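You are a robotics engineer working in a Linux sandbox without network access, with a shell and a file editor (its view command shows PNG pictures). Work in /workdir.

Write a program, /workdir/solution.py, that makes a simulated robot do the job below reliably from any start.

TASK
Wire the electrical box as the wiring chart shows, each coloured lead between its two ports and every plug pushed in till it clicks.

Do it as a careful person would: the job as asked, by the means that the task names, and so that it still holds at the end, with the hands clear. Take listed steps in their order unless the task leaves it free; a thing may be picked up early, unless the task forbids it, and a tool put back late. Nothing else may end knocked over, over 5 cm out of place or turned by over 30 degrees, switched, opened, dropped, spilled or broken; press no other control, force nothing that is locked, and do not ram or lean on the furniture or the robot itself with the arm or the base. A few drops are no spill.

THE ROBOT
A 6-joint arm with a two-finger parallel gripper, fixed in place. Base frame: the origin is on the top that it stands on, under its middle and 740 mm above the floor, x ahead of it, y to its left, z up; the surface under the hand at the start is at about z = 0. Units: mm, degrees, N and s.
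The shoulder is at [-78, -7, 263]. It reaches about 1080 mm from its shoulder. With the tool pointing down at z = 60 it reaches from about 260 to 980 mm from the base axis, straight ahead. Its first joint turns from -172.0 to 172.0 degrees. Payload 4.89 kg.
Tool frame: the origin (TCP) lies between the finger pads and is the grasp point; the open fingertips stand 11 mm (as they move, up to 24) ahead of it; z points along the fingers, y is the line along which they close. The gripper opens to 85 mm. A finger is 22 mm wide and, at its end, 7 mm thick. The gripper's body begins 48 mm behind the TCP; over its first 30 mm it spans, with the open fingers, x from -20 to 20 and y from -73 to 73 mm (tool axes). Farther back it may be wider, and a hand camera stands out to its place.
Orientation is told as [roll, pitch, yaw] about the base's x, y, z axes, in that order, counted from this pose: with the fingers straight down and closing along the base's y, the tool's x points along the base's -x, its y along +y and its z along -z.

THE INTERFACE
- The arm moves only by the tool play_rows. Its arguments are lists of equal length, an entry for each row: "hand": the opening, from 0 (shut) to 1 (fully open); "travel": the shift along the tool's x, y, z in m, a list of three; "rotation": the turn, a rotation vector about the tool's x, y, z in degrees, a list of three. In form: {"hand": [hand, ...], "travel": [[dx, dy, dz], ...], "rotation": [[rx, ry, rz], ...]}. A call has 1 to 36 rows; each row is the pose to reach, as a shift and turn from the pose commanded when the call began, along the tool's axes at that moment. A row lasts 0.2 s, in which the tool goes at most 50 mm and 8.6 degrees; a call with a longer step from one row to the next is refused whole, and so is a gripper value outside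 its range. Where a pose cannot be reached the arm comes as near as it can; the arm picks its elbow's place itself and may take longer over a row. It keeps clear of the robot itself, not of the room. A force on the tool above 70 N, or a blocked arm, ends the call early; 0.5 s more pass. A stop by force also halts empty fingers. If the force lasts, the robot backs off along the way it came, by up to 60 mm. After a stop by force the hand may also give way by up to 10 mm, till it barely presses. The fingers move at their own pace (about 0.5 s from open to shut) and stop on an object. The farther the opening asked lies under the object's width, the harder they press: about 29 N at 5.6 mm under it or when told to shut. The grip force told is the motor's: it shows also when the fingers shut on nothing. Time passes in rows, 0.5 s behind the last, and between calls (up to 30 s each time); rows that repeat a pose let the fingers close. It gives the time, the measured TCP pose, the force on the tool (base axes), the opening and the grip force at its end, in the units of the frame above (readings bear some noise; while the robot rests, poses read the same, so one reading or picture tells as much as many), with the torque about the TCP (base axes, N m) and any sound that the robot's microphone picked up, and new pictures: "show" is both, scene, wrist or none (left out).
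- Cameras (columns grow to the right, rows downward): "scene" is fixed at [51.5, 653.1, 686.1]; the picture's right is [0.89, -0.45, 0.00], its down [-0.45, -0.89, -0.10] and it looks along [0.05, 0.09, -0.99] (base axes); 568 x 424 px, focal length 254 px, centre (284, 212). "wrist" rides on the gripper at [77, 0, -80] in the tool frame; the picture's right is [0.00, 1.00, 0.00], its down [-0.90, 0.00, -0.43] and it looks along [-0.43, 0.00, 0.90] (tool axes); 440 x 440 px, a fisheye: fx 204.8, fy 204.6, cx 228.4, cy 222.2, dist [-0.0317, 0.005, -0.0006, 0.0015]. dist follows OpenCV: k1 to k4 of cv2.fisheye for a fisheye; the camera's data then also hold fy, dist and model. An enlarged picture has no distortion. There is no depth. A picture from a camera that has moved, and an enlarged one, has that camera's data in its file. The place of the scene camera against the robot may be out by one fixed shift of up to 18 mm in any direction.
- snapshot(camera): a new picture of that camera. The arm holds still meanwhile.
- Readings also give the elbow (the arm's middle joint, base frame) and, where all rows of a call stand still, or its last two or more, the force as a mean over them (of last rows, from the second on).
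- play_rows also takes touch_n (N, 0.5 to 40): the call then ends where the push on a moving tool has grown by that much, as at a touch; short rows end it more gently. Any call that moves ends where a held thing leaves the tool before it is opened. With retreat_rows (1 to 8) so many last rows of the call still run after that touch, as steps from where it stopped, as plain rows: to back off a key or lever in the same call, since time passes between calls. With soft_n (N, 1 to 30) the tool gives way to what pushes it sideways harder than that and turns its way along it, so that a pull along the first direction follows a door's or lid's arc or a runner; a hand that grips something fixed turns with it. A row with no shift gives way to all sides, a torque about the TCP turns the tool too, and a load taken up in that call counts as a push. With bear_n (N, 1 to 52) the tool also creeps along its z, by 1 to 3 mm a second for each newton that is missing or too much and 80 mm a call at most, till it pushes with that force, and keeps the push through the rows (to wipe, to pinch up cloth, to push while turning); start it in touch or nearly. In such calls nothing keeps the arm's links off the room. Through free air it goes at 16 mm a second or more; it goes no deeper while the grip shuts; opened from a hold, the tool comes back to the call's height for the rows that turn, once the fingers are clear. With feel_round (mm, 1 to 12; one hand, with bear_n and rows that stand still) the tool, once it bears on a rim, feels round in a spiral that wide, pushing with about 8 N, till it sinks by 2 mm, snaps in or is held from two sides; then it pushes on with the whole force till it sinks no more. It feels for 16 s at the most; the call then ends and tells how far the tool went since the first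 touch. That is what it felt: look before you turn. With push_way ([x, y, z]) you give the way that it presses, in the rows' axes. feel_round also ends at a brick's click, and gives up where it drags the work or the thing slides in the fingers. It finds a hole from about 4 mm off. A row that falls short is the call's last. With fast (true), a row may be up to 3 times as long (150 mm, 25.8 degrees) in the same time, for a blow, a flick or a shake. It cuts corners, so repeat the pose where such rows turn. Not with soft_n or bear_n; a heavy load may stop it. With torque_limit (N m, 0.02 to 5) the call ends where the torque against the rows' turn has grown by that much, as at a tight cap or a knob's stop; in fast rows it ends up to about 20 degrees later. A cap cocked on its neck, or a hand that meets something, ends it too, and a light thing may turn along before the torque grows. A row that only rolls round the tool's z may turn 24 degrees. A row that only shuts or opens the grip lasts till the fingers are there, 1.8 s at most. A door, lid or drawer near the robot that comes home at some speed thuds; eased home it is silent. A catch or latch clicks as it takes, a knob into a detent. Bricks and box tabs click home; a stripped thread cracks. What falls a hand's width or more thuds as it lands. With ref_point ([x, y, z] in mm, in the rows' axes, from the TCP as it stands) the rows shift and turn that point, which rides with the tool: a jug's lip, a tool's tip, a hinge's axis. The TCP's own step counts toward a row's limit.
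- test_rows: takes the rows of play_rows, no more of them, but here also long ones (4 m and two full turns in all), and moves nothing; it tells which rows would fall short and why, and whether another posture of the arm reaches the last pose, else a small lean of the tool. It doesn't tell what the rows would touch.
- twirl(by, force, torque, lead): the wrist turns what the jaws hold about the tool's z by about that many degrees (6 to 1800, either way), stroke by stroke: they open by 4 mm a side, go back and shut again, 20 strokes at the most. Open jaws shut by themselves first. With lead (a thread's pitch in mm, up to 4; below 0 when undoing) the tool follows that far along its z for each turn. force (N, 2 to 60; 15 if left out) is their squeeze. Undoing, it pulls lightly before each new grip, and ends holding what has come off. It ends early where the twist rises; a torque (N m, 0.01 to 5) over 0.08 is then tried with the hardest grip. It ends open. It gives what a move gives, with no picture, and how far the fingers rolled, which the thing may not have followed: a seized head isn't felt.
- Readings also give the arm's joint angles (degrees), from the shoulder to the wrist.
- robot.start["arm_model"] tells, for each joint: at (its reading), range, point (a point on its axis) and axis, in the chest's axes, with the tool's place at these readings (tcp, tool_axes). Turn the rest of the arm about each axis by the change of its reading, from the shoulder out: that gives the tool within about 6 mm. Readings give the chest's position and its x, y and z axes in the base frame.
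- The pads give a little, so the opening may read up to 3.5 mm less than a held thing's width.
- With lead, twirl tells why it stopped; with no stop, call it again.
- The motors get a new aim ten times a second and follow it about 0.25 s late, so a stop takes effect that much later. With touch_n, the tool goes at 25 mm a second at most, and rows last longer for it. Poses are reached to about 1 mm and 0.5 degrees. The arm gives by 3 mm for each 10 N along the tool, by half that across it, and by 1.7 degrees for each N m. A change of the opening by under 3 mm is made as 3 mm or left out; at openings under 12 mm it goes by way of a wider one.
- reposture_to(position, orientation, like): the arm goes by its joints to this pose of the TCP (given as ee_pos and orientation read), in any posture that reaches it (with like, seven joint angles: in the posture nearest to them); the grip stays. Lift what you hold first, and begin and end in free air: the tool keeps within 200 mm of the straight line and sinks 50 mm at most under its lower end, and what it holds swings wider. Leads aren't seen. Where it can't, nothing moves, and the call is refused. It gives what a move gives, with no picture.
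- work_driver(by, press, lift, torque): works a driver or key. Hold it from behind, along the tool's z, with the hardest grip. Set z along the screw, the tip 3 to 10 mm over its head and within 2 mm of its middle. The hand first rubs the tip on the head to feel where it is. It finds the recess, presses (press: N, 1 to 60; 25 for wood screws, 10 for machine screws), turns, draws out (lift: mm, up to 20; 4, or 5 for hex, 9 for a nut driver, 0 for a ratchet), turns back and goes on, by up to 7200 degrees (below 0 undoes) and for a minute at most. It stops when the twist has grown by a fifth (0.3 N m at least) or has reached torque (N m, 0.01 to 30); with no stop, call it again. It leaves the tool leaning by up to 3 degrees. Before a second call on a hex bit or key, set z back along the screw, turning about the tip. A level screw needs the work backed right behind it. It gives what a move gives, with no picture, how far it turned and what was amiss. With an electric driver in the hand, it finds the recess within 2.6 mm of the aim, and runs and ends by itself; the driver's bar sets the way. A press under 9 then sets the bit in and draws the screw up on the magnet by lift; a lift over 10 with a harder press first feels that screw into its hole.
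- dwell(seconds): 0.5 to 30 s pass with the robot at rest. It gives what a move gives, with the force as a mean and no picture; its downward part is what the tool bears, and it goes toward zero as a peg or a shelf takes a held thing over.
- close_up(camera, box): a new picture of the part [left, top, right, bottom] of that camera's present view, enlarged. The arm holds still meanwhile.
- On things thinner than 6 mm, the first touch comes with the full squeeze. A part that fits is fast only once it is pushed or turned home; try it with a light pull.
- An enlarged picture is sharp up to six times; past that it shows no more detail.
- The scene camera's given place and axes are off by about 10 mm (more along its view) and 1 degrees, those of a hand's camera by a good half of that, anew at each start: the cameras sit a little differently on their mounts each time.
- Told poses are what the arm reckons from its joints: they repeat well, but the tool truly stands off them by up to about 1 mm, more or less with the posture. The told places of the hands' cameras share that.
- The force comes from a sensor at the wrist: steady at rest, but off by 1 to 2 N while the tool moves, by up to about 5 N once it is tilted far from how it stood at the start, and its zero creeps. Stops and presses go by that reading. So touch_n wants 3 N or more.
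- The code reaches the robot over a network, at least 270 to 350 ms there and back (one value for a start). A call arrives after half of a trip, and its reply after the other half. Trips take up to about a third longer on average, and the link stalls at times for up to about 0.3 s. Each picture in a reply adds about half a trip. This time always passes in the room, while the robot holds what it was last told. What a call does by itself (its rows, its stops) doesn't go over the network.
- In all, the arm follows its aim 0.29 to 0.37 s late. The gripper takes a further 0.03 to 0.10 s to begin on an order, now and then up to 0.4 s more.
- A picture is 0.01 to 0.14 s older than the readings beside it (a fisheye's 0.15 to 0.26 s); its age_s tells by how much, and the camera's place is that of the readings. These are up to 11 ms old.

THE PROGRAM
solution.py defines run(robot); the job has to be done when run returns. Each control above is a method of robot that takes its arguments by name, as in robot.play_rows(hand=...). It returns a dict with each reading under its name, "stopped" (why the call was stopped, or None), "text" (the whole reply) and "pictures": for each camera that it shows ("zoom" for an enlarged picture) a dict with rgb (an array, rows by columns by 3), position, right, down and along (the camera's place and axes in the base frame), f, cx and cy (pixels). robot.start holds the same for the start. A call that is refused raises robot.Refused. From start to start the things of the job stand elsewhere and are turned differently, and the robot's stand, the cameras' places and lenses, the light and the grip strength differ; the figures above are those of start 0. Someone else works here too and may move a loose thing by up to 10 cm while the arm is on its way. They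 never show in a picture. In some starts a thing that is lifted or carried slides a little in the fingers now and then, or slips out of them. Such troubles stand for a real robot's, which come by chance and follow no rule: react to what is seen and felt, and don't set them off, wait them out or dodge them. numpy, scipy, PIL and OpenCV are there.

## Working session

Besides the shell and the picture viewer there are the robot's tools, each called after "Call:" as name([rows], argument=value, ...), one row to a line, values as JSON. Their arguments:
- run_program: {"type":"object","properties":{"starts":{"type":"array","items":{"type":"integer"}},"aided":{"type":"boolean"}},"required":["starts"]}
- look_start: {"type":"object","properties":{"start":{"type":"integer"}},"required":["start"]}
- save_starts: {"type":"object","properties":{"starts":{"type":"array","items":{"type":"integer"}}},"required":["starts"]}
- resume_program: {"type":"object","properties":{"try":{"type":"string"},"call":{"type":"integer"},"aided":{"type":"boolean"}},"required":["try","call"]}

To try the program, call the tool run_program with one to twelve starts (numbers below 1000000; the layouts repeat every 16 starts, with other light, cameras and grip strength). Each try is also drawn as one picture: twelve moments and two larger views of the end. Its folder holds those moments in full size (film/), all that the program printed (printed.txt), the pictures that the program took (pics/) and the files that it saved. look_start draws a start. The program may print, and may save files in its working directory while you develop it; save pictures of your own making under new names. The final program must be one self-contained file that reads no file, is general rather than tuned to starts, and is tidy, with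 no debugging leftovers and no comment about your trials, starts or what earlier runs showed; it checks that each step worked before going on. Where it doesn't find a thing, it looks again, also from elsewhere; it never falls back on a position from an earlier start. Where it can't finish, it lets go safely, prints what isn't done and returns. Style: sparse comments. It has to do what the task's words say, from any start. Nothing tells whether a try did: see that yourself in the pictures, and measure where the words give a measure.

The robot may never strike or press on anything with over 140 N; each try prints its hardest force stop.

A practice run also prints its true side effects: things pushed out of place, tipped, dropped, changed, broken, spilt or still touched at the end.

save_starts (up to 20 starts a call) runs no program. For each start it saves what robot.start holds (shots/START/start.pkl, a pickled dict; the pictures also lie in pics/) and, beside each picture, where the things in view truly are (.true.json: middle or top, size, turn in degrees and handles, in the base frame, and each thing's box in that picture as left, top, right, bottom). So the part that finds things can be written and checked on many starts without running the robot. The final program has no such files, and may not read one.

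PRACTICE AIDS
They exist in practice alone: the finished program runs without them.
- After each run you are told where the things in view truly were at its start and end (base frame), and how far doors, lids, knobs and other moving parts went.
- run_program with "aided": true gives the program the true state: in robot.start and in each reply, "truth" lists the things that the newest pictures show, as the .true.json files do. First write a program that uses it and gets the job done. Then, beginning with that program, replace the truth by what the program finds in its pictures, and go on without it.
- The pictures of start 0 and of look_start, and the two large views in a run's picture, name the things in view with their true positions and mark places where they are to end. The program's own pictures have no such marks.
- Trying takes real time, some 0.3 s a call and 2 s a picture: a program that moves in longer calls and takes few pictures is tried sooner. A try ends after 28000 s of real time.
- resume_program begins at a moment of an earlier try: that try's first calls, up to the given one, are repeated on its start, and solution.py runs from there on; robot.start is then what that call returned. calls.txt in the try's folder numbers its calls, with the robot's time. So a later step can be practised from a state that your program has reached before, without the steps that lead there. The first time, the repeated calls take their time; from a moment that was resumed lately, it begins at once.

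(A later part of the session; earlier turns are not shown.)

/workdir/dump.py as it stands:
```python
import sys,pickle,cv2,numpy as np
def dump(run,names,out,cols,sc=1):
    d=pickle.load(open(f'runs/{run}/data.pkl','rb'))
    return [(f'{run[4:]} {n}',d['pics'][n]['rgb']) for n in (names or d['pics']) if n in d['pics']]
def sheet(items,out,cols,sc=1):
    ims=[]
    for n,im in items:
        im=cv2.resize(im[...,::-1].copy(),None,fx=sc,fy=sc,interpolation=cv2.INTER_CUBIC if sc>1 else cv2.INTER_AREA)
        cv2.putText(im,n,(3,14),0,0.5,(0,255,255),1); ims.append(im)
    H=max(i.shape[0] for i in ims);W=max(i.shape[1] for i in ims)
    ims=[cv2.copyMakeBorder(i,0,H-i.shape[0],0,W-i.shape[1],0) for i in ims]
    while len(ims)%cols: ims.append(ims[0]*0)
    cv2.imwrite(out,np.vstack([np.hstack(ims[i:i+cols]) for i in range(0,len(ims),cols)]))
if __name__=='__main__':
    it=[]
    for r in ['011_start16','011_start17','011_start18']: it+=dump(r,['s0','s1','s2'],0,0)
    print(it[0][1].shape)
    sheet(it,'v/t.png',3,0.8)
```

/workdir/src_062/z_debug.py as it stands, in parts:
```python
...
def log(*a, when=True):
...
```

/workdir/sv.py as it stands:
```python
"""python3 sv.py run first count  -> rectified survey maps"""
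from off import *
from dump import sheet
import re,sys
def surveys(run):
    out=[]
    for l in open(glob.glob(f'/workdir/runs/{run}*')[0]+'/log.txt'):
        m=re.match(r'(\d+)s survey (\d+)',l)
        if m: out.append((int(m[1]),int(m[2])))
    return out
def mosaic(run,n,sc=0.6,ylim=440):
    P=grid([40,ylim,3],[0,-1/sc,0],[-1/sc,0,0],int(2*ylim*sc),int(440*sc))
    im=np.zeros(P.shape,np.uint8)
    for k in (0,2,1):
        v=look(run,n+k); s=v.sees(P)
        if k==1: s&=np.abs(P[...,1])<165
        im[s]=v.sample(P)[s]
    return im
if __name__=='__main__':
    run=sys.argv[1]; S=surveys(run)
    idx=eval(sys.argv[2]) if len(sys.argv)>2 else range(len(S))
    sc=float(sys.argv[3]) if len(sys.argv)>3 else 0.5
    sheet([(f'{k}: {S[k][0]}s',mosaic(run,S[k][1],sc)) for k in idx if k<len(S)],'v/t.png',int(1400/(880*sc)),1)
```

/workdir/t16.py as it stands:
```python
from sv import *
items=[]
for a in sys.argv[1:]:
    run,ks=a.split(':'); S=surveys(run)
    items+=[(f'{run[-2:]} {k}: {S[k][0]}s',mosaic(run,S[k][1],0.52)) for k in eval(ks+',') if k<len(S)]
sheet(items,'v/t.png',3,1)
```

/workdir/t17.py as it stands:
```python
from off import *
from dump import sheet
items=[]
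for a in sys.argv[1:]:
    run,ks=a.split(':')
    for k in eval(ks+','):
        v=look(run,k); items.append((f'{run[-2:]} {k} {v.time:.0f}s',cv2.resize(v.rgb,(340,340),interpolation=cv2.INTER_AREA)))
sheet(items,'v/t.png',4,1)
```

Call:
run_program(starts=[198,199,201,203,204,210,212,216,218,221,226,237])

```text
start 198: the program ran to its end; ended at 917 s after 546 calls; force stops 0; side effects: none; picture: runs/066_start198/film.png
truly, at the start (base frame, mm): green lead middle [309.0, 60.0, 3.0]; green plug middle [318.0, 167.0, 7.0], turned -19.0 degrees; green plug middle [367.0, 150.0, 7.0], turned -19.0 degrees; red lead middle [494.0, -37.0, 3.0]; red plug middle [425.0, 46.0, 7.0], turned 26.0 degrees; red plug middle [472.0, 68.0, 7.0], turned 26.0 degrees; orange lead middle [582.0, 17.0, 3.0]; orange plug middle [592.0, 123.0, 7.0], turned -19.0 degrees; orange plug middle [641.0, 106.0, 7.0], turned -19.0 degrees; yellow lead middle [741.0, -22.0, 3.0]; yellow plug middle [704.0, 78.0, 7.0], turned 6.0 degrees; yellow plug middle [755.0, 84.0, 7.0], turned 6.0 degrees; blue lead middle [889.0, -39.0, 3.0]; blue plug middle [825.0, 47.0, 7.0], turned 23.0 degrees; blue plug middle [873.0, 67.0, 7.0], turned 23.0 degrees; white lead middle [888.0, 58.0, 4.0]
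truly, at the end (base frame, mm): green lead middle [747.0, 73.0, 52.0]; green plug middle [810.0, 159.0, 40.0], turned 0.0 degrees; green plug middle [688.0, 159.0, 106.0], turned 0.0 degrees; red lead middle [500.0, 71.0, 51.0]; red plug middle [554.0, 159.0, 40.0], turned 0.0 degrees; red plug middle [460.0, 159.0, 106.0], turned 0.0 degrees; orange lead middle [788.0, 60.0, 61.0]; orange plug middle [746.0, 159.0, 40.0], turned 0.0 degrees; orange plug middle [840.0, 159.0, 106.0], turned 0.0 degrees; yellow lead middle [556.0, 71.0, 49.0]; yellow plug middle [612.0, 159.0, 106.0], turned 0.0 degrees; yellow plug middle [490.0, 159.0, 40.0], turned 0.0 degrees; blue lead middle [600.0, 81.0, 45.0]; blue plug middle [682.0, 159.0, 40.0], turned 0.0 degrees; blue plug middle [536.0, 159.0, 106.0], turned 0.0 degrees; white lead middle [698.0, 78.0, 49.0]
All six leads are plugged in as the chart shows.

start 199: the program ran to its end; ended at 759 s after 444 calls; force stops 0; side effects: none; picture: runs/066_start199/film.png
truly, at the start (base frame, mm): green lead middle [-71.0, 869.0, 3.0]; green plug middle [21.0, 925.0, 7.0], turned -73.0 degrees; green plug middle [36.0, 875.0, 7.0], turned -73.0 degrees; red lead middle [84.0, 722.0, 11.0]; red plug middle [188.0, 712.0, 7.0], turned -108.0 degrees; red plug middle [172.0, 663.0, 7.0], turned -108.0 degrees; orange lead middle [0.0, 746.0, 3.0]; orange plug middle [107.0, 749.0, 7.0], turned -103.0 degrees; orange plug middle [96.0, 698.0, 7.0], turned -103.0 degrees; yellow lead middle [50.0, 474.0, 3.0]; yellow plug middle [128.0, 547.0, 7.0], turned -61.0 degrees; yellow plug middle [154.0, 501.0, 7.0], turned -61.0 degrees; blue lead middle [-52.0, 400.0, 3.0]; blue plug middle [27.0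, 473.0, 7.0], turned -61.0 degrees; blue plug middle [52.0, 428.0, 7.0], turned -61.0 degrees; white lead middle [-4.0, 322.0, 3.0]
truly, at the end (base frame, mm): green lead middle [113.0, 508.0, 52.0]; green plug middle [209.0, 562.0, 106.0], turned -90.0 degrees; green plug middle [209.0, 440.0, 40.0], turned -90.0 degrees; red lead middle [109.0, 748.0, 63.0]; red plug middle [209.0, 790.0, 106.0], turned -90.0 degrees; red plug middle [209.0, 696.0, 40.0], turned -90.0 degrees; orange lead middle [122.0, 444.0, 48.0]; orange plug middle [209.0, 410.0, 106.0], turned -90.0 degrees; orange plug middle [209.0, 504.0, 40.0], turned -90.0 degrees; yellow lead middle [111.0, 699.0, 60.0]; yellow plug middle [209.0, 760.0, 40.0], turned -90.0 degrees; yellow plug middle [209.0, 638.0, 106.0], turned -90.0 degrees; blue lead middle [115.0, 628.0, 70.0]; blue plug middle [209.0, 714.0, 106.0], turned -90.0 degrees; blue plug middle [209.0, 568.0, 40.0], turned -90.0 degrees; white lead middle [125.0, 564.0, 60.0]
All six leads are plugged in as the chart shows.

start 201: the program ran to its end; ended at 857 s after 540 calls; force stops 0; side effects: none; picture: runs/066_start201/film.png
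truly, at the start (base frame, mm): green lead middle [581.0, 489.0, 3.0]; green plug middle [662.0, 422.0, 7.0], turned -139.0 degrees; green plug middle [623.0, 388.0, 7.0], turned -139.0 degrees; red lead middle [476.0, 576.0, 3.0]; red plug middle [534.0, 485.0, 7.0], turned -162.0 degrees; red plug middle [484.0, 469.0, 7.0], turned -162.0 degrees; orange lead middle [418.0, 374.0, 3.0]; orange plug middle [524.0, 369.0, 7.0], turned -107.0 degrees; orange plug middle [509.0, 319.0, 7.0], turned -107.0 degrees; yellow lead middle [330.0, 229.0, 3.0]; yellow plug middle [407.0, 155.0, 7.0], turned -148.0 degrees; yellow plug middle [363.0, 127.0, 7.0], turned -148.0 degrees; blue lead middle [406.0, 278.0, 3.0]; blue plug middle [508.0, 247.0, 7.0], turned -121.0 degrees; blue plug middle [482.0, 202.0, 7.0], turned -121.0 degrees; white lead middle [118.0, 280.0, 2.0]
truly, at the end (base frame, mm): green lead middle [414.0, 244.0, 49.0]; green plug middle [424.0, 128.0, 40.0], turned -135.0 degrees; green plug middle [510.0, 214.0, 106.0], turned -135.0 degrees; red lead middle [564.0, 409.0, 63.0]; red plug middle [671.0, 375.0, 106.0], turned -135.0 degrees; red plug middle [605.0, 309.0, 40.0], turned -135.0 degrees; orange lead middle [366.0, 195.0, 47.0]; orange plug middle [402.0, 107.0, 106.0], turned -135.0 degrees; orange plug middle [469.0, 173.0, 40.0], turned -135.0 degrees; yellow lead middle [545.0, 371.0, 54.0]; yellow plug middle [564.0, 268.0, 106.0], turned -135.0 degrees; yellow plug middle [650.0, 354.0, 40.0], turned -135.0 degrees; blue lead middle [490.0, 330.0, 72.0]; blue plug middle [618.0, 322.0, 106.0], turned -135.0 degrees; blue plug middle [514.0, 218.0, 40.0], turned -135.0 degrees; white lead middle [453.0, 277.0, 60.0]
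All six leads are plugged in as the chart shows.

start 203: the program ran to its end; ended at 824 s after 499 calls; force stops 0; side effects: none; picture: runs/066_start203/film.png
truly, at the start (base frame, mm): green lead middle [623.0, -752.0, 3.0]; green plug middle [532.0, -809.0, 7.0], turned 108.0 degrees; green plug middle [516.0, -760.0, 7.0], turned 108.0 degrees; red lead middle [528.0, -660.0, 3.0]; red plug middle [444.0, -727.0, 7.0], turned 114.0 degrees; red plug middle [423.0, -679.0, 7.0], turned 114.0 degrees; orange lead middle [397.0, -516.0, 3.0]; orange plug middle [396.0, -624.0, 7.0], turned 164.0 degrees; orange plug middle [343.0, -609.0, 7.0], turned 165.0 degrees; yellow lead middle [411.0, -501.0, 6.0]; yellow plug middle [312.0, -544.0, 7.0], turned 99.0 degrees; yellow plug middle [304.0, -492.0, 7.0], turned 100.0 degrees; blue lead middle [267.0, -334.0, 3.0]; blue plug middle [224.0, -433.0, 7.0], turned 142.0 degrees; blue plug middle [183.0, -401.0, 7.0], turned 144.0 degrees; white lead middle [289.0, -248.0, 4.0]
truly, at the end (base frame, mm): green lead middle [275.0, -432.0, 59.0]; green plug middle [250.0, -545.0, 106.0], turned 135.0 degrees; green plug middle [163.0, -459.0, 40.0], turned 135.0 degrees; red lead middle [448.0, -618.0, 51.0]; red plug middle [344.0, -640.0, 40.0], turned 135.0 degrees; red plug middle [411.0, -707.0, 106.0], turned 135.0 degrees; orange lead middle [239.0, -410.0, 52.0]; orange plug middle [142.0, -438.0, 106.0], turned 135.0 degrees; orange plug middle [209.0, -504.0, 40.0], turned 135.0 degrees; yellow lead middle [403.0, -573.0, 52.0]; yellow plug middle [303.0, -599.0, 106.0], turned 135.0 degrees; yellow plug middle [389.0, -685.0, 40.0], turned 135.0 degrees; blue lead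 middle [366.0, -528.0, 62.0]; blue plug middle [357.0, -653.0, 106.0], turned 135.0 degrees; blue plug middle [254.0, -550.0, 40.0], turned 135.0 degrees; white lead middle [307.0, -490.0, 54.0]
All six leads are plugged in as the chart shows.

start 204: the program ran to its end; ended at 911 s after 558 calls; force stops 0; side effects: none; picture: runs/066_start204/film.png
truly, at the start (base frame, mm): green lead middle [964.0, -69.0, 3.0]; green plug middle [965.0, -177.0, 7.0], turned 167.0 degrees; green plug middle [915.0, -165.0, 7.0], turned 167.0 degrees; red lead middle [864.0, -18.0, 3.0]; red plug middle [840.0, -123.0, 7.0], turned 153.0 degrees; red plug middle [794.0, -99.0, 7.0], turned 153.0 degrees; orange lead middle [701.0, -13.0, 3.0]; orange plug middle [695.0, -120.0, 7.0], turned 163.0 degrees; orange plug middle [646.0, -105.0, 7.0], turned 163.0 degrees; yellow lead middle [609.0, -97.0, 8.0]; yellow plug middle [654.0, -192.0, 7.0], turned -167.0 degrees; yellow plug middle [603.0, -203.0, 7.0], turned -167.0 degrees; blue lead middle [485.0, -44.0, 3.0]; blue plug middle [504.0, -150.0, 7.0], turned 176.0 degrees; blue plug middle [452.0, -147.0, 7.0], turned 176.0 degrees; white lead middle [336.0, -75.0, 3.0]
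truly, at the end (base frame, mm): green lead middle [500.0, -112.0, 58.0]; green plug middle [562.0, -209.0, 106.0], turned -180.0 degrees; green plug middle [440.0, -209.0, 40.0], turned 180.0 degrees; red lead middle [741.0, -110.0, 58.0]; red plug middle [790.0, -209.0, 106.0], turned 180.0 degrees; red plug middle [696.0, -209.0, 40.0], turned -180.0 degrees; orange lead middle [457.0, -121.0, 51.0]; orange plug middle [410.0, -209.0, 106.0], turned 180.0 degrees; orange plug middle [504.0, -209.0, 40.0], turned -180.0 degrees; yellow lead middle [701.0, -121.0, 56.0]; yellow plug middle [638.0, -209.0, 106.0], turned 180.0 degrees; yellow plug middle [760.0, -209.0, 40.0], turned -180.0 degrees; blue lead middle [647.0, -117.0, 49.0]; blue plug middle [714.0, -209.0, 106.0], turned -180.0 degrees; blue plug middle [568.0, -209.0, 40.0], turned 180.0 degrees; white lead middle [553.0, -122.0, 52.0]
All six leads are plugged in as the chart shows.

start 210: the program ran to its end; ended at 995 s after 571 calls; force stops 0; side effects: none; picture: runs/066_start210/film.png
truly, at the start (base frame, mm): green lead middle [941.0, -114.0, 3.0]; red lead middle [839.0, -72.0, 3.0]; orange lead middle [745.0, -70.0, 3.0]; orange plug middle [791.0, -167.0, 7.0], turned -168.0 degrees; orange plug middle [740.0, -177.0, 7.0], turned -168.0 degrees; yellow lead middle [567.0, -74.0, 3.0]; yellow plug middle [593.0, -178.0, 7.0], turned 180.0 degrees; yellow plug middle [541.0, -178.0, 7.0], turned 180.0 degrees; blue lead middle [321.0, -71.0, 3.0]; blue plug middle [354.0, -173.0, 7.0], turned -176.0 degrees; blue plug middle [302.0, -177.0, 7.0], turned -176.0 degrees; white lead middle [233.0, -126.0, 3.0]; white plug middle [241.0, -234.0, 7.0],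 turned 170.0 degrees; white plug middle [190.0, -225.0, 7.0], turned 170.0 degrees
truly, at the end (base frame, mm): green lead middle [499.0, -112.0, 57.0]; green plug middle [562.0, -209.0, 106.0], turned -180.0 degrees; green plug middle [440.0, -209.0, 40.0], turned 180.0 degrees; red lead middle [737.0, -109.0, 62.0]; red plug middle [790.0, -209.0, 106.0], turned 180.0 degrees; red plug middle [696.0, -209.0, 40.0], turned -180.0 degrees; orange lead middle [455.0, -121.0, 50.0]; orange plug middle [410.0, -209.0, 106.0], turned 180.0 degrees; orange plug middle [504.0, -209.0, 40.0], turned -180.0 degrees; yellow lead middle [696.0, -124.0, 51.0]; yellow plug middle [638.0, -209.0, 106.0], turned 180.0 degrees; yellow plug middle [760.0, -209.0, 40.0], turned -180.0 degrees; blue lead middle [647.0, -115.0, 53.0]; blue plug middle [714.0, -209.0, 106.0], turned -180.0 degrees; blue plug middle [568.0, -209.0, 40.0], turned 180.0 degrees; white lead middle [557.0, -115.0, 54.0]
All six leads are plugged in as the chart shows.

start 212: the program ran to its end; ended at 948 s after 532 calls; force stops 0; side effects: none; picture: runs/066_start212/film.png
truly, at the start (base frame, mm): green lead middle [364.0, 85.0, 4.0]; green plug middle [306.0, 177.0, 7.0], turned 16.0 degrees; green plug middle [356.0, 191.0, 7.0], turned 16.0 degrees; red lead middle [401.0, 11.0, 3.0]; red plug middle [369.0, 113.0, 7.0], turned 3.0 degrees; red plug middle [421.0, 116.0, 7.0], turned 3.0 degrees; orange lead middle [535.0, -19.0, 3.0]; orange plug middle [496.0, 80.0, 7.0], turned 7.0 degrees; orange plug middle [548.0, 87.0, 7.0], turned 7.0 degrees; yellow lead middle [843.0, 15.0, 3.0]; yellow plug middle [805.0, 115.0, 7.0], turned 7.0 degrees; yellow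 plug middle [856.0, 122.0, 7.0], turned 7.0 degrees; blue lead middle [781.0, -85.0, 3.0]; blue plug middle [797.0, 22.0, 7.0], turned -22.0 degrees; blue plug middle [845.0, 2.0, 7.0], turned -22.0 degrees; white lead middle [989.0, 60.0, 3.0]
truly, at the end (base frame, mm): green lead middle [732.0, 95.0, 50.0]; green plug middle [688.0, 159.0, 106.0], turned -180.0 degrees; green plug middle [810.0, 159.0, 40.0], turned 0.0 degrees; red lead middle [495.0, 72.0, 47.0]; red plug middle [554.0, 159.0, 40.0], turned 0.0 degrees; red plug middle [460.0, 159.0, 106.0], turned 0.0 degrees; orange lead middle [802.0, 64.0, 50.0]; orange plug middle [746.0, 159.0, 40.0], turned 0.0 degrees; orange plug middle [840.0, 159.0, 106.0], turned 0.0 degrees; yellow lead middle [565.0, 78.0, 47.0]; yellow plug middle [612.0, 159.0, 106.0], turned 0.0 degrees; yellow plug middle [490.0, 159.0, 40.0], turned 0.0 degrees; blue lead middle [598.0, 75.0, 47.0]; blue plug middle [682.0, 159.0, 40.0], turned 0.0 degrees; blue plug middle [536.0, 159.0, 106.0], turned 0.0 degrees; white lead middle [698.0, 68.0, 48.0]
All six leads are plugged in as the chart shows.

start 216: the program ran to its end; ended at 918 s after 531 calls; force stops 0; side effects: none; picture: runs/066_start216/film.png
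truly, at the start (base frame, mm): green lead middle [53.0, 857.0, 3.0]; green plug middle [147.0, 909.0, 7.0], turned -76.0 degrees; green plug middle [160.0, 858.0, 7.0], turned -76.0 degrees; red lead middle [-19.0, 781.0, 3.0]; red plug middle [88.0, 797.0, 7.0], turned -96.0 degrees; red plug middle [82.0, 745.0, 7.0], turned -96.0 degrees; orange lead middle [89.0, 573.0, 3.0]; orange plug middle [195.0, 566.0, 7.0], turned -106.0 degrees; orange plug middle [181.0, 516.0, 7.0], turned -106.0 degrees; yellow lead middle [101.0, 448.0, 4.0]; yellow plug middle [195.0, 435.0, 7.0], turned -115.0 degrees; yellow plug middle [173.0, 387.0, 7.0], turned -115.0 degrees; blue lead middle [-41.0, 523.0, 3.0]; blue plug middle [66.0, 536.0, 7.0], turned -97.0 degrees; blue plug middle [60.0, 485.0, 7.0], turned -97.0 degrees; white lead middle [-83.0, 395.0, 3.0]
truly, at the end (base frame, mm): green lead middle [111.0, 500.0, 59.0]; green plug middle [209.0, 562.0, 106.0], turned -90.0 degrees; green plug middle [209.0, 440.0, 40.0], turned -90.0 degrees; red lead middle [111.0, 745.0, 53.0]; red plug middle [209.0, 790.0, 106.0], turned -90.0 degrees; red plug middle [209.0, 696.0, 40.0], turned -90.0 degrees; orange lead middle [121.0, 458.0, 51.0]; orange plug middle [209.0, 410.0, 106.0], turned -90.0 degrees; orange plug middle [209.0, 504.0, 40.0], turned -90.0 degrees; yellow lead middle [129.0, 703.0, 55.0]; yellow plug middle [209.0, 638.0, 106.0], turned -90.0 degrees; yellow plug middle [209.0, 760.0, 40.0], turned -90.0 degrees; blue lead middle [114.0, 629.0, 76.0]; blue plug middle [209.0, 714.0, 106.0], turned -90.0 degrees; blue plug middle [209.0, 568.0, 40.0], turned -90.0 degrees; white lead middle [123.0, 566.0, 64.0]
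All six leads are plugged in as the chart shows.

start 218: the program ran to its end; ended at 968 s after 588 calls; force stops 0; side effects: none; picture: runs/066_start218/film.png
truly, at the start (base frame, mm): green lead middle [557.0, -617.0, 3.0]; green plug middle [509.0, -713.0, 7.0], turned 139.0 degrees; green plug middle [469.0, -680.0, 7.0], turned 139.0 degrees; red lead middle [632.0, -415.0, 3.0]; red plug middle [570.0, -503.0, 7.0], turned 131.0 degrees; red plug middle [536.0, -464.0, 7.0], turned 131.0 degrees; orange lead middle [522.0, -501.0, 3.0]; orange plug middle [478.0, -601.0, 7.0], turned 136.0 degrees; orange plug middle [440.0, -565.0, 7.0], turned 136.0 degrees; yellow lead middle [377.0, -399.0, 3.0]; yellow plug middle [327.0, -493.0, 7.0], turned 138.0 degrees; yellow plug middle [288.0, -459.0, 7.0], turned 138.0 degrees; blue lead middle [255.0, -306.0, 3.0]; blue plug middle [208.0, -389.0, 7.0], turned 153.0 degrees; blue plug middle [161.0, -365.0, 7.0], turned 153.0 degrees; white lead middle [333.0, -160.0, 3.0]
truly, at the end (base frame, mm): green lead middle [342.0, -429.0, 68.0]; green plug middle [234.0, -459.0, 40.0], turned -45.0 degrees; green plug middle [320.0, -545.0, 106.0], turned -45.0 degrees; red lead middle [522.0, -611.0, 48.0]; red plug middle [482.0, -707.0, 106.0], turned 135.0 degrees; red plug middle [415.0, -640.0, 40.0], turned 135.0 degrees; orange lead middle [304.0, -403.0, 50.0]; orange plug middle [213.0, -438.0, 106.0], turned 135.0 degrees; orange plug middle [279.0, -504.0, 40.0], turned 135.0 degrees; yellow lead middle [468.0, -574.0, 44.0]; yellow plug middle [374.0, -599.0, 106.0], turned 135.0 degrees; yellow plug middle [460.0, -685.0, 40.0], turned 135.0 degrees; blue lead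 middle [451.0, -556.0, 45.0]; blue plug middle [428.0, -653.0, 106.0], turned 135.0 degrees; blue plug middle [325.0, -550.0, 40.0], turned 135.0 degrees; white lead middle [375.0, -475.0, 57.0]
All six leads are plugged in as the chart shows.

start 221: the program ran to its end; ended at 840 s after 526 calls; force stops 0; side effects: none; picture: runs/066_start221/film.png
truly, at the start (base frame, mm): green lead middle [-8.0, 888.0, 3.0]; green plug middle [93.0, 925.0, 7.0], turned -84.0 degrees; green plug middle [98.0, 874.0, 7.0], turned -84.0 degrees; red lead middle [77.0, 725.0, 3.0]; red plug middle [184.0, 722.0, 7.0], turned -106.0 degrees; red plug middle [170.0, 672.0, 7.0], turned -106.0 degrees; orange lead middle [74.0, 583.0, 4.0]; orange plug middle [178.0, 591.0, 7.0], turned -95.0 degrees; orange plug middle [173.0, 539.0, 7.0], turned -95.0 degrees; yellow lead middle [-21.0, 607.0, 3.0]; yellow plug middle [83.0, 583.0, 7.0], turned -117.0 degrees; yellow plug middle [59.0, 537.0, 7.0], turned -117.0 degrees; blue lead middle [-2.0, 451.0, 3.0]; blue plug middle [104.0, 472.0, 7.0], turned -92.0 degrees; blue plug middle [102.0, 420.0, 7.0], turned -92.0 degrees; white lead middle [37.0, 297.0, 3.0]
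truly, at the end (base frame, mm): green lead middle [116.0, 508.0, 46.0]; green plug middle [209.0, 562.0, 106.0], turned -90.0 degrees; green plug middle [209.0, 440.0, 40.0], turned -90.0 degrees; red lead middle [109.0, 737.0, 62.0]; red plug middle [209.0, 790.0, 106.0], turned -90.0 degrees; red plug middle [209.0, 696.0, 40.0], turned -90.0 degrees; orange lead middle [120.0, 449.0, 52.0]; orange plug middle [209.0, 410.0, 106.0], turned -90.0 degrees; orange plug middle [209.0, 504.0, 40.0], turned -90.0 degrees; yellow lead middle [124.0, 695.0, 51.0]; yellow plug middle [209.0, 638.0, 106.0], turned -90.0 degrees; yellow plug middle [209.0, 760.0, 40.0], turned -90.0 degrees; blue lead middle [115.0, 647.0, 52.0]; blue plug middle [209.0, 714.0, 106.0], turned -90.0 degrees; blue plug middle [209.0, 568.0, 40.0], turned -90.0 degrees; white lead middle [125.0, 551.0, 48.0]
All six leads are plugged in as the chart shows.

start 226: the program ran to its end; ended at 2809 s after 1696 calls; force stops 0; side effects: none; picture: runs/066_start226/film.png
truly, at the start (base frame, mm): green lead middle [941.0, -114.0, 3.0]; green plug middle [997.0, -206.0, 7.0], turned -163.0 degrees; green plug middle [947.0, -221.0, 7.0], turned -163.0 degrees; red lead middle [839.0, -72.0, 3.0]; red plug middle [896.0, -162.0, 7.0], turned -162.0 degrees; red plug middle [847.0, -178.0, 7.0], turned -162.0 degrees; orange lead middle [745.0, -70.0, 3.0]; orange plug middle [791.0, -167.0, 7.0], turned -168.0 degrees; orange plug middle [740.0, -177.0, 7.0], turned -168.0 degrees; yellow lead middle [567.0, -74.0, 3.0]; yellow plug middle [593.0, -178.0, 7.0], turned 180.0 degrees; yellow plug middle [541.0, -178.0, 7.0], turned 180.0 degrees; blue lead middle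 [321.0, -71.0, 3.0]; blue plug middle [354.0, -173.0, 7.0], turned -176.0 degrees; blue plug middle [302.0, -177.0, 7.0], turned -176.0 degrees; white lead middle [233.0, -126.0, 3.0]
truly, at the end (base frame, mm): green lead middle [503.0, -120.0, 41.0]; green plug middle [562.0, -209.0, 106.0], turned -180.0 degrees; green plug middle [440.0, -209.0, 40.0], turned 180.0 degrees; red lead middle [753.0, -116.0, 44.0]; red plug middle [790.0, -209.0, 106.0], turned -180.0 degrees; red plug middle [696.0, -209.0, 40.0], turned 180.0 degrees; orange lead middle [455.0, -127.0, 44.0]; orange plug middle [410.0, -209.0, 106.0], turned 180.0 degrees; orange plug middle [504.0, -209.0, 40.0], turned -180.0 degrees; yellow lead middle [687.0, -148.0, 38.0]; yellow plug middle [638.0, -209.0, 106.0], turned 180.0 degrees; yellow plug middle [760.0, -209.0, 40.0], turned -180.0 degrees; blue lead middle [649.0, -122.0, 40.0]; blue plug middle [714.0, -209.0, 106.0], turned -179.0 degrees; blue plug middle [568.0, -209.0, 40.0], turned 180.0 degrees; white lead middle [537.0, -170.0, 71.0]
All six leads are plugged in as the chart shows.

start 237: the program ran to its end; ended at 853 s after 526 calls; force stops 0; side effects: none; picture: runs/066_start237/film.png
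truly, at the start (base frame, mm): green lead middle [-8.0, 888.0, 3.0]; green plug middle [93.0, 925.0, 7.0], turned -84.0 degrees; green plug middle [98.0, 874.0, 7.0], turned -84.0 degrees; red lead middle [77.0, 725.0, 3.0]; red plug middle [184.0, 722.0, 7.0], turned -106.0 degrees; red plug middle [170.0, 672.0, 7.0], turned -106.0 degrees; orange lead middle [74.0, 583.0, 4.0]; orange plug middle [178.0, 591.0, 7.0], turned -95.0 degrees; orange plug middle [173.0, 539.0, 7.0], turned -95.0 degrees; yellow lead middle [-21.0, 607.0, 3.0]; yellow plug middle [83.0, 583.0, 7.0], turned -117.0 degrees; yellow plug middle [59.0, 537.0, 7.0], turned -117.0 degrees; blue lead middle [-2.0, 451.0, 3.0]; blue plug middle [104.0, 472.0, 7.0], turned -92.0 degrees; blue plug middle [102.0, 420.0, 7.0], turned -92.0 degrees; white lead middle [37.0, 297.0, 3.0]
truly, at the end (base frame, mm): green lead middle [116.0, 509.0, 46.0]; green plug middle [209.0, 562.0, 106.0], turned -90.0 degrees; green plug middle [209.0, 440.0, 40.0], turned -90.0 degrees; red lead middle [109.0, 737.0, 63.0]; red plug middle [209.0, 790.0, 106.0], turned -90.0 degrees; red plug middle [209.0, 696.0, 40.0], turned -90.0 degrees; orange lead middle [118.0, 456.0, 56.0]; orange plug middle [209.0, 410.0, 106.0], turned -90.0 degrees; orange plug middle [209.0, 504.0, 40.0], turned -90.0 degrees; yellow lead middle [125.0, 694.0, 50.0]; yellow plug middle [209.0, 638.0, 106.0], turned -90.0 degrees; yellow plug middle [209.0, 760.0, 40.0], turned -90.0 degrees; blue lead middle [117.0, 646.0, 49.0]; blue plug middle [209.0, 714.0, 106.0], turned -90.0 degrees; blue plug middle [209.0, 568.0, 40.0], turned -90.0 degrees; white lead middle [124.0, 552.0, 48.0]
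All six leads are plugged in as the chart shows.
```

```bash
cd /workdir; cp -r src src_066; python3 rep.py 066; python3 t16.py 066_start226:0,3,5,7,9,11,13,16,20,24,30,36
```

```text
066_start198 |0y=0|1o=4|2r=1|3w=2|4b=3|5g~|6g=5|7g=9|8b=7|9o=11|10w=10|13TUGr|14r=6|17TUGy|18y=8 OK
066_start199 |0y=0|1r=1|2b=3|3o=4|4g=5|5w=2|6w=10|7r=6|8g=9|9o=11|10b=7|11y=8 OK
066_start201 |0r=1|1y=0|2b=3|3o=4|4w=2|5g=5|6y=8|7w=10|10TUGg|11g=9|12o=11|13b=7|14r=6 OK
066_start203 |0y=0|1o=4|2r noclose|3r=1|4w=2|5b=3|6g~|7g=5|8w=10|9b=7|10o=11|11g=9|12r=6|13y=8 OK
066_start204 |0y=0|1b=3|2o=4|3r=1|4g=5|5w~|6w=2|7b=7|8g~|9o=11|10g=9|11w=10|12y~|13y=8|14r=6 OK
066_start210 |0r=1|1g~|2o~|3g=5|4w~|5w=2|6o=4|7y=0|8b~|9b=3|10y=8|11o=11|12b=7|13g=9|14w=10|15r=6 OK
066_start212 |0b=3|1o=4|2w=2|3r=1|4g~|5y=0|6g~|7g=5|8g=9|9y=8|10r=6|11w=10|14TUGo|15o=11|16b=7 OK
066_start216 |0r=1|1y=0|2b=3|3g=5|4o~|5o=4|6w=2|7o=11|8g=9|9w=10|10b=7|13TUGy|14y~|15y=8|16r=6 OK
066_start218 |0y=0|1o=4|2r finger|3b=3|4g~|5g~|6g=5|7w=2|8r~|9r=1|10r=6|11o=11|12g=9|13w=10|14b=7|17TUGy|18y=8 OK
066_start221 |0r=1|1o=4|2y=0|3w~|4w=2|5b=3|6g=5|7y=8|8g=9|9b=7|10w=10|11o~|12o=11|13r=6 OK
066_start226 |0r=1|1g~|2g=5|3o~|4o=4|5y=0|6w nocarry|7b~|8b=3|9w~|10w~|13TUGw stopped in row 11:|15w=2|16w NOTIN~|17w ROLL~|20TUGy|21r=6|22y=8|23o=11|24g=9|27TUGw nopinch|30TUGw nopinch|33TUGw nopinch|36TUGb|37b=7|38w SLID NOTIN~|39w ROLL~ GONE2|40w NOTIN~|41w=2|42w ROLL~ GONE2|43w onside|44w ROLL~|45w=2|46w ROLL~ GONE2|47w onside|48w ROLL~|49w onside|50w ROLL~|51w ROLL~|52w=2|53w ROLL~|54w ROLL~|55w moved|58TUGw|59w ROLL~|60w=10 OK
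066_start237 |0r=1|1o=4|2y=0|3w~|4w=2|5b=3|6g=5|7y=8|8g=9|9b=7|10w=10|11o~|12r=6|13o=11 OK
```

View /workdir/v/t.png

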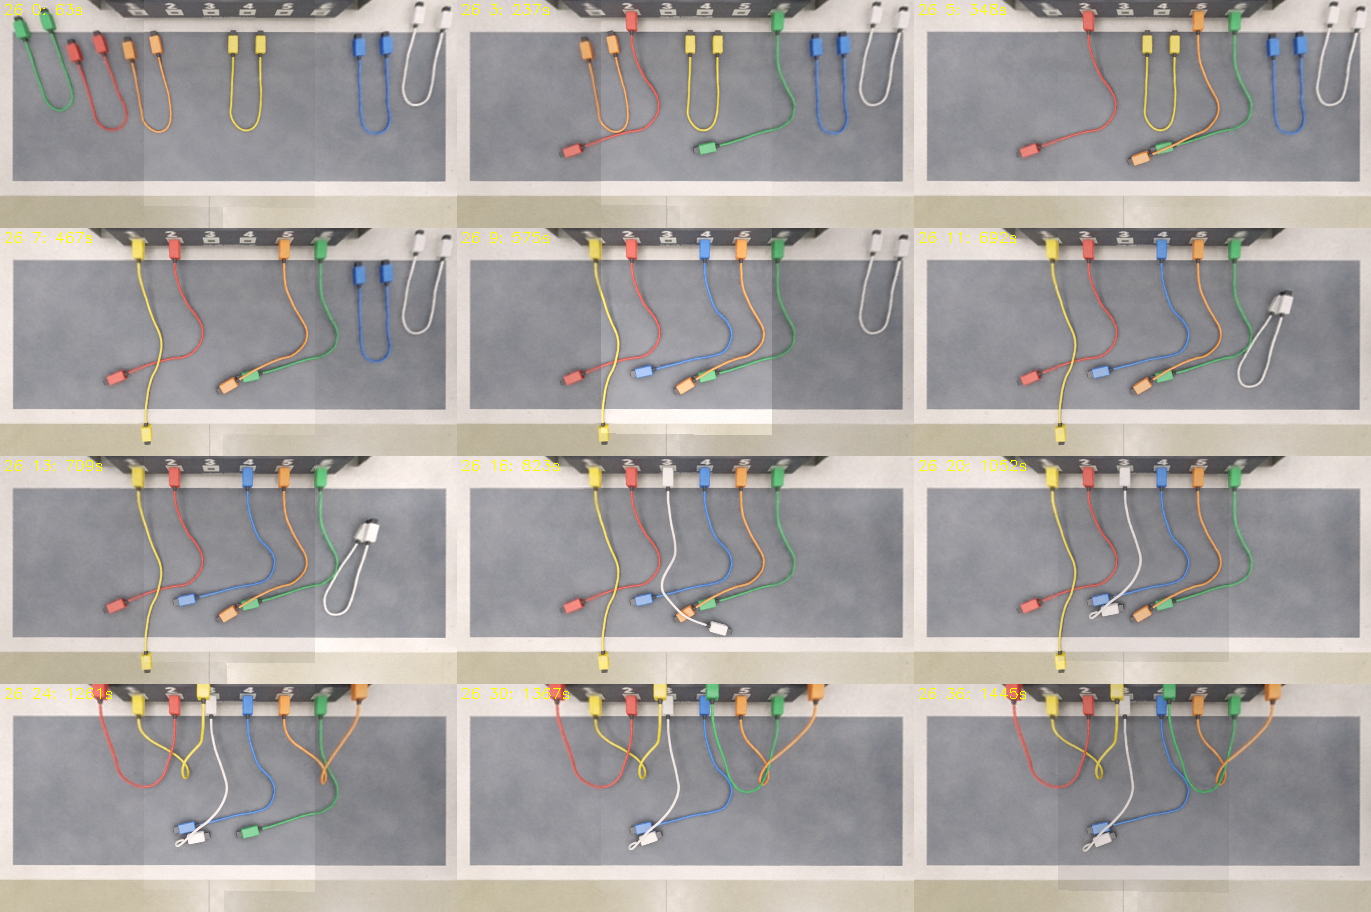

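```bash
cd /workdir; grep -v "costs\|nearer\|examine\|survey\|eased" runs/066_start226/log.txt | awk '$1+0>730 && $1+0<1040' | cut -c1-170; echo ...; grep -v "costs\|nearer\|examine\|survey\|eased\|carry\|doubt" runs/066_start226/log.txt | awk '$1+0>1500 && $1+0<2060' | cut -c1-130
```

```text
752s next <white [-105.2 -267.8 7.0 -13.6 0.00 0.00] 0.87> 2
763s grasp <white [-107.8 -260.8 18.9 -13.5 4.0 2.5] 0.44> 13.8 (0 41 0) -6 5.2 [0.00 0.00 45.0]
769s width 18.0 [-0.51 -0.30 0.78 0.04 0.19 -0.07] [-0.83 1.57 3.0]
769s carry [-90.0 -267.8 280.0 -14.4] [-90.0 -267.8 390.0 -14.4] [-205.0 -98.0 390.0 -0.00] [-205.0 -90.0 302.0 -0.00] [-152.0 54.0 230.0 15.0] [-116.0 117.0 165.0 25.0] 
794s held 117 [0.67 -0.50 -0.98 0.14 -0.16 0.25] (0.54 0.55 0.55) 18.0
803s push -19.3 [-1.10 1.70 1.30] 
805s press -15.0 [-16.6 0.97 7.0] heard: snap [0.26 -0.67 0.27 -1.56 -0.28]
811s SEATED 2
818s gauge 0:0.6/0.4/0.47 1:0.7/-0.6/0.47 2:0.5/-0.3/0.40 3:0.6/-0.4/0.47 4:0.5/-0.0/0.45 5:0.3/-0.1/0.44
823s next <white [-289.4 -61.0 7.0 -105.0 0.00 0.00] 1.02> 10
836s grasp <white [-288.5 -60.9 7.4 -107.3 -1.81 -0.19] 0.53> 1.07 (180 -35 0) -1.50 1.50 [0.00 0.00 45.0]
842s width 18.3 [0.63 0.46 0.53 -0.05 -0.10 0.08] [-1.29 -1.53 1.90]
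842s carry [-246.9 -32.6 100.0 -106.4] [-120.0 -114.0 143.5 0.00] [-79.0 -114.0 123.5 0.00] [-44.0 -114.0 113.5 0.00]
852s held 127 [1.12 -0.14 -0.03 -0.58 -0.08 -0.07] (0.38 0.39 0.39) 18.0
858s push -26.0 [-0.90 1.60 3.4] 
862s held 128 [0.06 -0.30 0.10 0.16 0.03 0.20] (0.39 0.40 0.39) 18.0
871s push -21.7 [-0.70 1.10 0.90] 
873s press -21.2 [-21.2 -0.98 8.2]  [0.31 1.52 -0.00 -0.85 -0.12]
877s held 129 [-0.28 0.15 -0.02 -0.01 -0.04 -0.20] (0.38 0.38 0.38) 18.0
882s push -25.9 [-1.40 2.4 3.9] 
885s held 130 [0.55 -0.04 0.01 0.08 -0.04 -0.16] (0.39 0.39 0.39) 18.0
894s push -26.0 [-2.5 2.0 1.10] 
897s held 131 [-0.22 -0.19 0.02 -0.02 -0.01 -0.13] (0.39 0.39 0.39) 18.0
906s push -21.2 [-0.50 1.60 -2.3] 
908s press -19.5 [-21.3 -0.66 3.5]  [0.27 1.11 0.04 -1.05 -0.19]
911s NOTIN
911s carry [-157.2 2.8 115.0 0.02] [-195.0 2.0 45.0 -65.0] [-195.0 2.0 40.0 -65.0] [-195.0 2.0 30.0 -65.0] [-195.0 2.0 35.0 -40.2] [-195.0 2.0 30.0 -65.0]
931s STAGED
941s next <white [-192.5 -7.6 7.0 -119.7 0.00 0.00] 0.90> 10
965s grasp <white [-191.8 -9.8 9.2 62.4 0.07 90.2] 0.54> 2.6 (0 0 0) 0 5.2 [0.00 0.00 45.0]
971s width 13.9 [0.06 0.33 -0.31 0.18 -0.10 -0.00] [-0.61 -0.54 0.59]
971s carry [-179.1 3.4 45.0 62.5] [-270.0 32.0 45.0 180.0] [-270.0 32.0 40.0 180.0] [-270.0 32.0 30.0 180.0]
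983s WRING -1 [-160.4 32.7 284.7 -179.8 -0.20 -0.00] [-0.00 -0.50 -1.50]
992s WRING -1 [-160.0 32.7 284.6 -29.5 0.40 0.10] [-0.20 -0.70 -0.30]
1003s WRING -1 [-269.8 31.8 29.3 -179.7 -0.20 -0.00] [-0.50 -0.30 0.10]
1003s carry [-233.9 31.9 45.0 -179.7] [-265.0 62.0 45.0 115.0] [-265.0 62.0 40.0 115.0] [-265.0 62.0 30.0 115.0] [-265.0 62.0 35.0 75.8] [-265.0 62.0 30.0 115.0]
1015s ROLL -52.0
1024s STAGED
...
1501s width 18.0 [-0.44 0.04 0.83 -0.30 0.10 -0.33] [0.36 -0.77 -1.04]
1511s held 248 [1.94 0.24 -1.02 3.2 -0.92 0.81] (0.45 0.46 0.47) 18.0
1513s held 249 [-0.24 -0.03 -0.07 0.10 0.08 -0.18] (0.47 0.47 0.47) 18.0
1519s push -19.2 [-1.50 1.70 0.90] 
1521s press -14.8 [-16.6 -0.29 6.4] heard: snap [1.76 -0.54 0.44 -1.57 0.11]
1528s SEATED 7
1534s next <white [-257.0 87.2 7.0 -83.9 0.00 0.00] 0.87> 10
1546s grasp <white [-257.0 86.5 7.0 -83.3 1.08 0.53] 0.52> 0.15 (0 35 0) -1.50 1.50 [0.00 0.00 45.0]
1552s width 18.0 [0.61 0.37 0.23 0.17 -0.20 0.08] [-1.24 -0.39 1.72]
1561s held 257 [-8.8 -1.55 2.3 -1.72 -1.33 1.15] (0.36 0.37 0.37) 18.0
1561s SLID
1561s NOTIN
1579s STAGED
1588s next <white [-224.9 3.4 7.0 72.4 0.00 0.00] 0.84> 10
1599s grasp <white [-226.5 3.2 9.1 -108.0 0.08 89.5] 0.54> 3.4 (180 0 0) 0 5.2 [0.00 0.00 45.0]
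1606s width 13.9 [-0.44 0.15 -0.31 0.09 0.10 0.30] [-0.89 0.08 -0.15]
1616s WRING 1 [-160.3 31.4 285.5 180.0 0.10 -0.20] [-1.20 -0.20 -0.80]
1625s WRING 1 [-160.4 31.6 285.1 29.7 -0.10 0.10] [-0.60 0.00 -0.70]
1636s WRING 1 [-270.3 32.4 30.3 179.9 0.10 -0.30] [-0.60 0.00 -0.30]
1647s ROLL 52.0
1656s STAGED
1661s GONE 2 0.24 0.97 265
1665s next <white [-149.1 -20.2 7.0 -32.7 0.00 0.00] 1.07> 2
1675s grasp <white [-149.2 -20.4 7.0 -32.4 1.13 0.02] 0.58> 0.22 (0 29 0) -1.50 1.50 [0.00 0.00 45.0]
1682s width 18.0 [-0.02 0.32 -0.20 0.04 0.30 -0.09] [-1.36 1.09 1.61]
1706s held 272 [0.69 -0.37 -0.24 0.60 1.52 -0.32] (0.61 0.61 0.61) 18.0
1714s push -27.9 [-10.2 1.00 -0.50] 
1717s held 273 [0.51 0.01 0.38 0.14 1.11 -0.03] (0.52 0.52 0.52) 18.0
1726s push -28.9 [-9.2 1.40 0.20] 
1729s held 274 [-0.30 -0.05 -0.71 0.25 -1.02 0.05] (0.49 0.49 0.49) 18.0
1734s push -26.9 [-8.5 1.30 -0.10] 
1738s held 275 [0.76 0.21 0.39 -0.24 0.57 -0.20] (0.52 0.52 0.52) 18.0
1743s push -23.0 [-2.3 1.70 0.50] 
1746s held 276 [-0.72 -0.29 -0.32 -0.23 -0.39 0.16] (0.51 0.52 0.51) 18.0
1755s push -26.8 [-8.8 1.50 0.00] 
1758s held 277 [0.25 0.03 0.06 -0.04 0.00 -0.03] (0.56 0.56 0.56) 18.0
1767s push -25.2 [-2.5 2.2 0.50] 
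1770s held 278 [-0.09 0.01 0.04 0.05 0.21 -0.04] (0.55 0.55 0.55) 18.0
1779s push -24.3 [-1.60 2.1 3.9] 
1780s NOTIN
1794s STAGED
1802s next <white [-81.5 31.1 7.0 1.86 0.00 0.00] 1.14> 2
1812s grasp <white [-81.2 31.0 7.0 2.3 -2.8 0.55] 0.60> 0.23 (0 41 0) -1.50 1.50 [0.00 0.00 45.0]
1818s width 18.0 [-0.36 -1.06 -0.37 -0.11 0.10 -0.08] [-0.82 1.64 1.73]
1825s held 286 [1.89 -0.60 1.96 0.16 -7.0 -0.18] (0.55 0.58 0.58) 18.0
1834s push -18.6 [-1.30 1.50 1.40] 
1836s press -14.3 [-17.2 0.67 7.2] heard: snap [0.23 0.03 0.42 -1.01 -0.19]
1842s SEATED 2
1850s next <white [-234.8 51.9 7.0 -86.9 0.00 0.00] 0.89> 10
1866s grasp <white [-235.9 50.8 9.1 -89.1 -0.16 90.3] 0.61> 3.2 (180 0 0) 0 5.2 [0.00 0.00 45.0]
1873s width 13.9 [-0.77 0.14 0.39 -0.15 -0.10 -0.10] [-0.94 -0.50 -0.03]
1884s WRING 1 [-159.6 32.2 285.4 -179.9 0.10 0.10] [-1.20 -0.50 -0.90]
1893s WRING 1 [-160.1 32.3 285.0 30.1 -0.40 0.00] [-1.10 -0.50 -0.90]
1904s WRING 1 [-270.5 32.7 30.3 -179.6 0.10 -0.20] [-1.30 -0.30 -0.10]
1915s ROLL 52.0
1924s STAGED
1929s GONE 2 0.25 0.97 294
1933s next <white [-274.2 68.8 7.0 -138.2 0.00 0.00] 0.82> 2
1946s TROUBLE the plug lies on its side; its partner may do better
1964s next <white [-105.2 7.6 7.0 6.4 0.00 0.00] 0.73> 2
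1975s grasp <white [-106.3 9.3 9.0 9.8 0.29 89.4] 0.55> 9.5 (0 15 -20) 13 5.2 [-14.0 12.7 40.8]
1981s width 15.1 [-0.25 0.81 1.63 -0.03 -0.07 -0.15] [-1.28 -0.09 4.1]
2005s ROLL -52.0
2013s STAGED
2021s next <white [-90.7 36.8 7.0 16.5 0.00 0.00] 1.02> 2
2031s grasp <white [-90.8 36.6 7.0 16.6 -0.46 -0.29] 0.60> 0.07 (0 35 0) -1.50 1.50 [0.00 0.00 45.0]
2037s width 18.0 [-0.27 -0.04 -0.57 0.13 0.30 -0.08] [-0.67 1.80 0.88]
2044s held 314 [1.03 -0.45 0.74 0.52 -2.0 0.01] (0.54 0.54 0.55) 18.0
2052s push -19.5 [-1.90 1.70 0.30] 
2054s press -14.8 [-16.3 -0.68 6.8] heard: snap [0.57 -0.15 0.26 -0.71 0.09]
```

```bash
cd /workdir; cat > t66.py <<'EOF'
import glob,re,collections
st=collections.defaultdict(list)
for r in sorted(glob.glob('runs/0[46][01269]*')):
    flip=None; pushes=[]
    for l in open(r+'/log.txt'):
        w=l.split()
        if w[1]=='grasp': m=re.search(r'\((\d+) (-?\d+)',l); flip=int(m[1]); col=w[2][1:]; pushes=[]
        if w[1]=='push': pushes.append(float(w[2]))
        if w[1] in('SEATED','NOTIN') and flip is not None:
            st[flip].append((len(pushes),w[1],col,r[5:],w[0],w[2:]))
for f,v in st.items():
    print(f,len(v),collections.Counter((n,k) for n,k,*_ in v).most_common())
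    print([x for x in v if x[0]>2 or x[1]=='NOTIN' and x[0]>0])
EOF
python3 t66.py; python3 t17.py 066_start226:127,128,129,131,272,274,277,286
```

```text
Traceback (most recent call last):
  File "/workdir/t66.py", line 5, in <module>
    for l in open(r+'/log.txt'):
             ~~~~^^^^^^^^^^^^^^
FileNotFoundError: [Errno 2] No such file or directory: 'runs/040_start112/log.txt'
```

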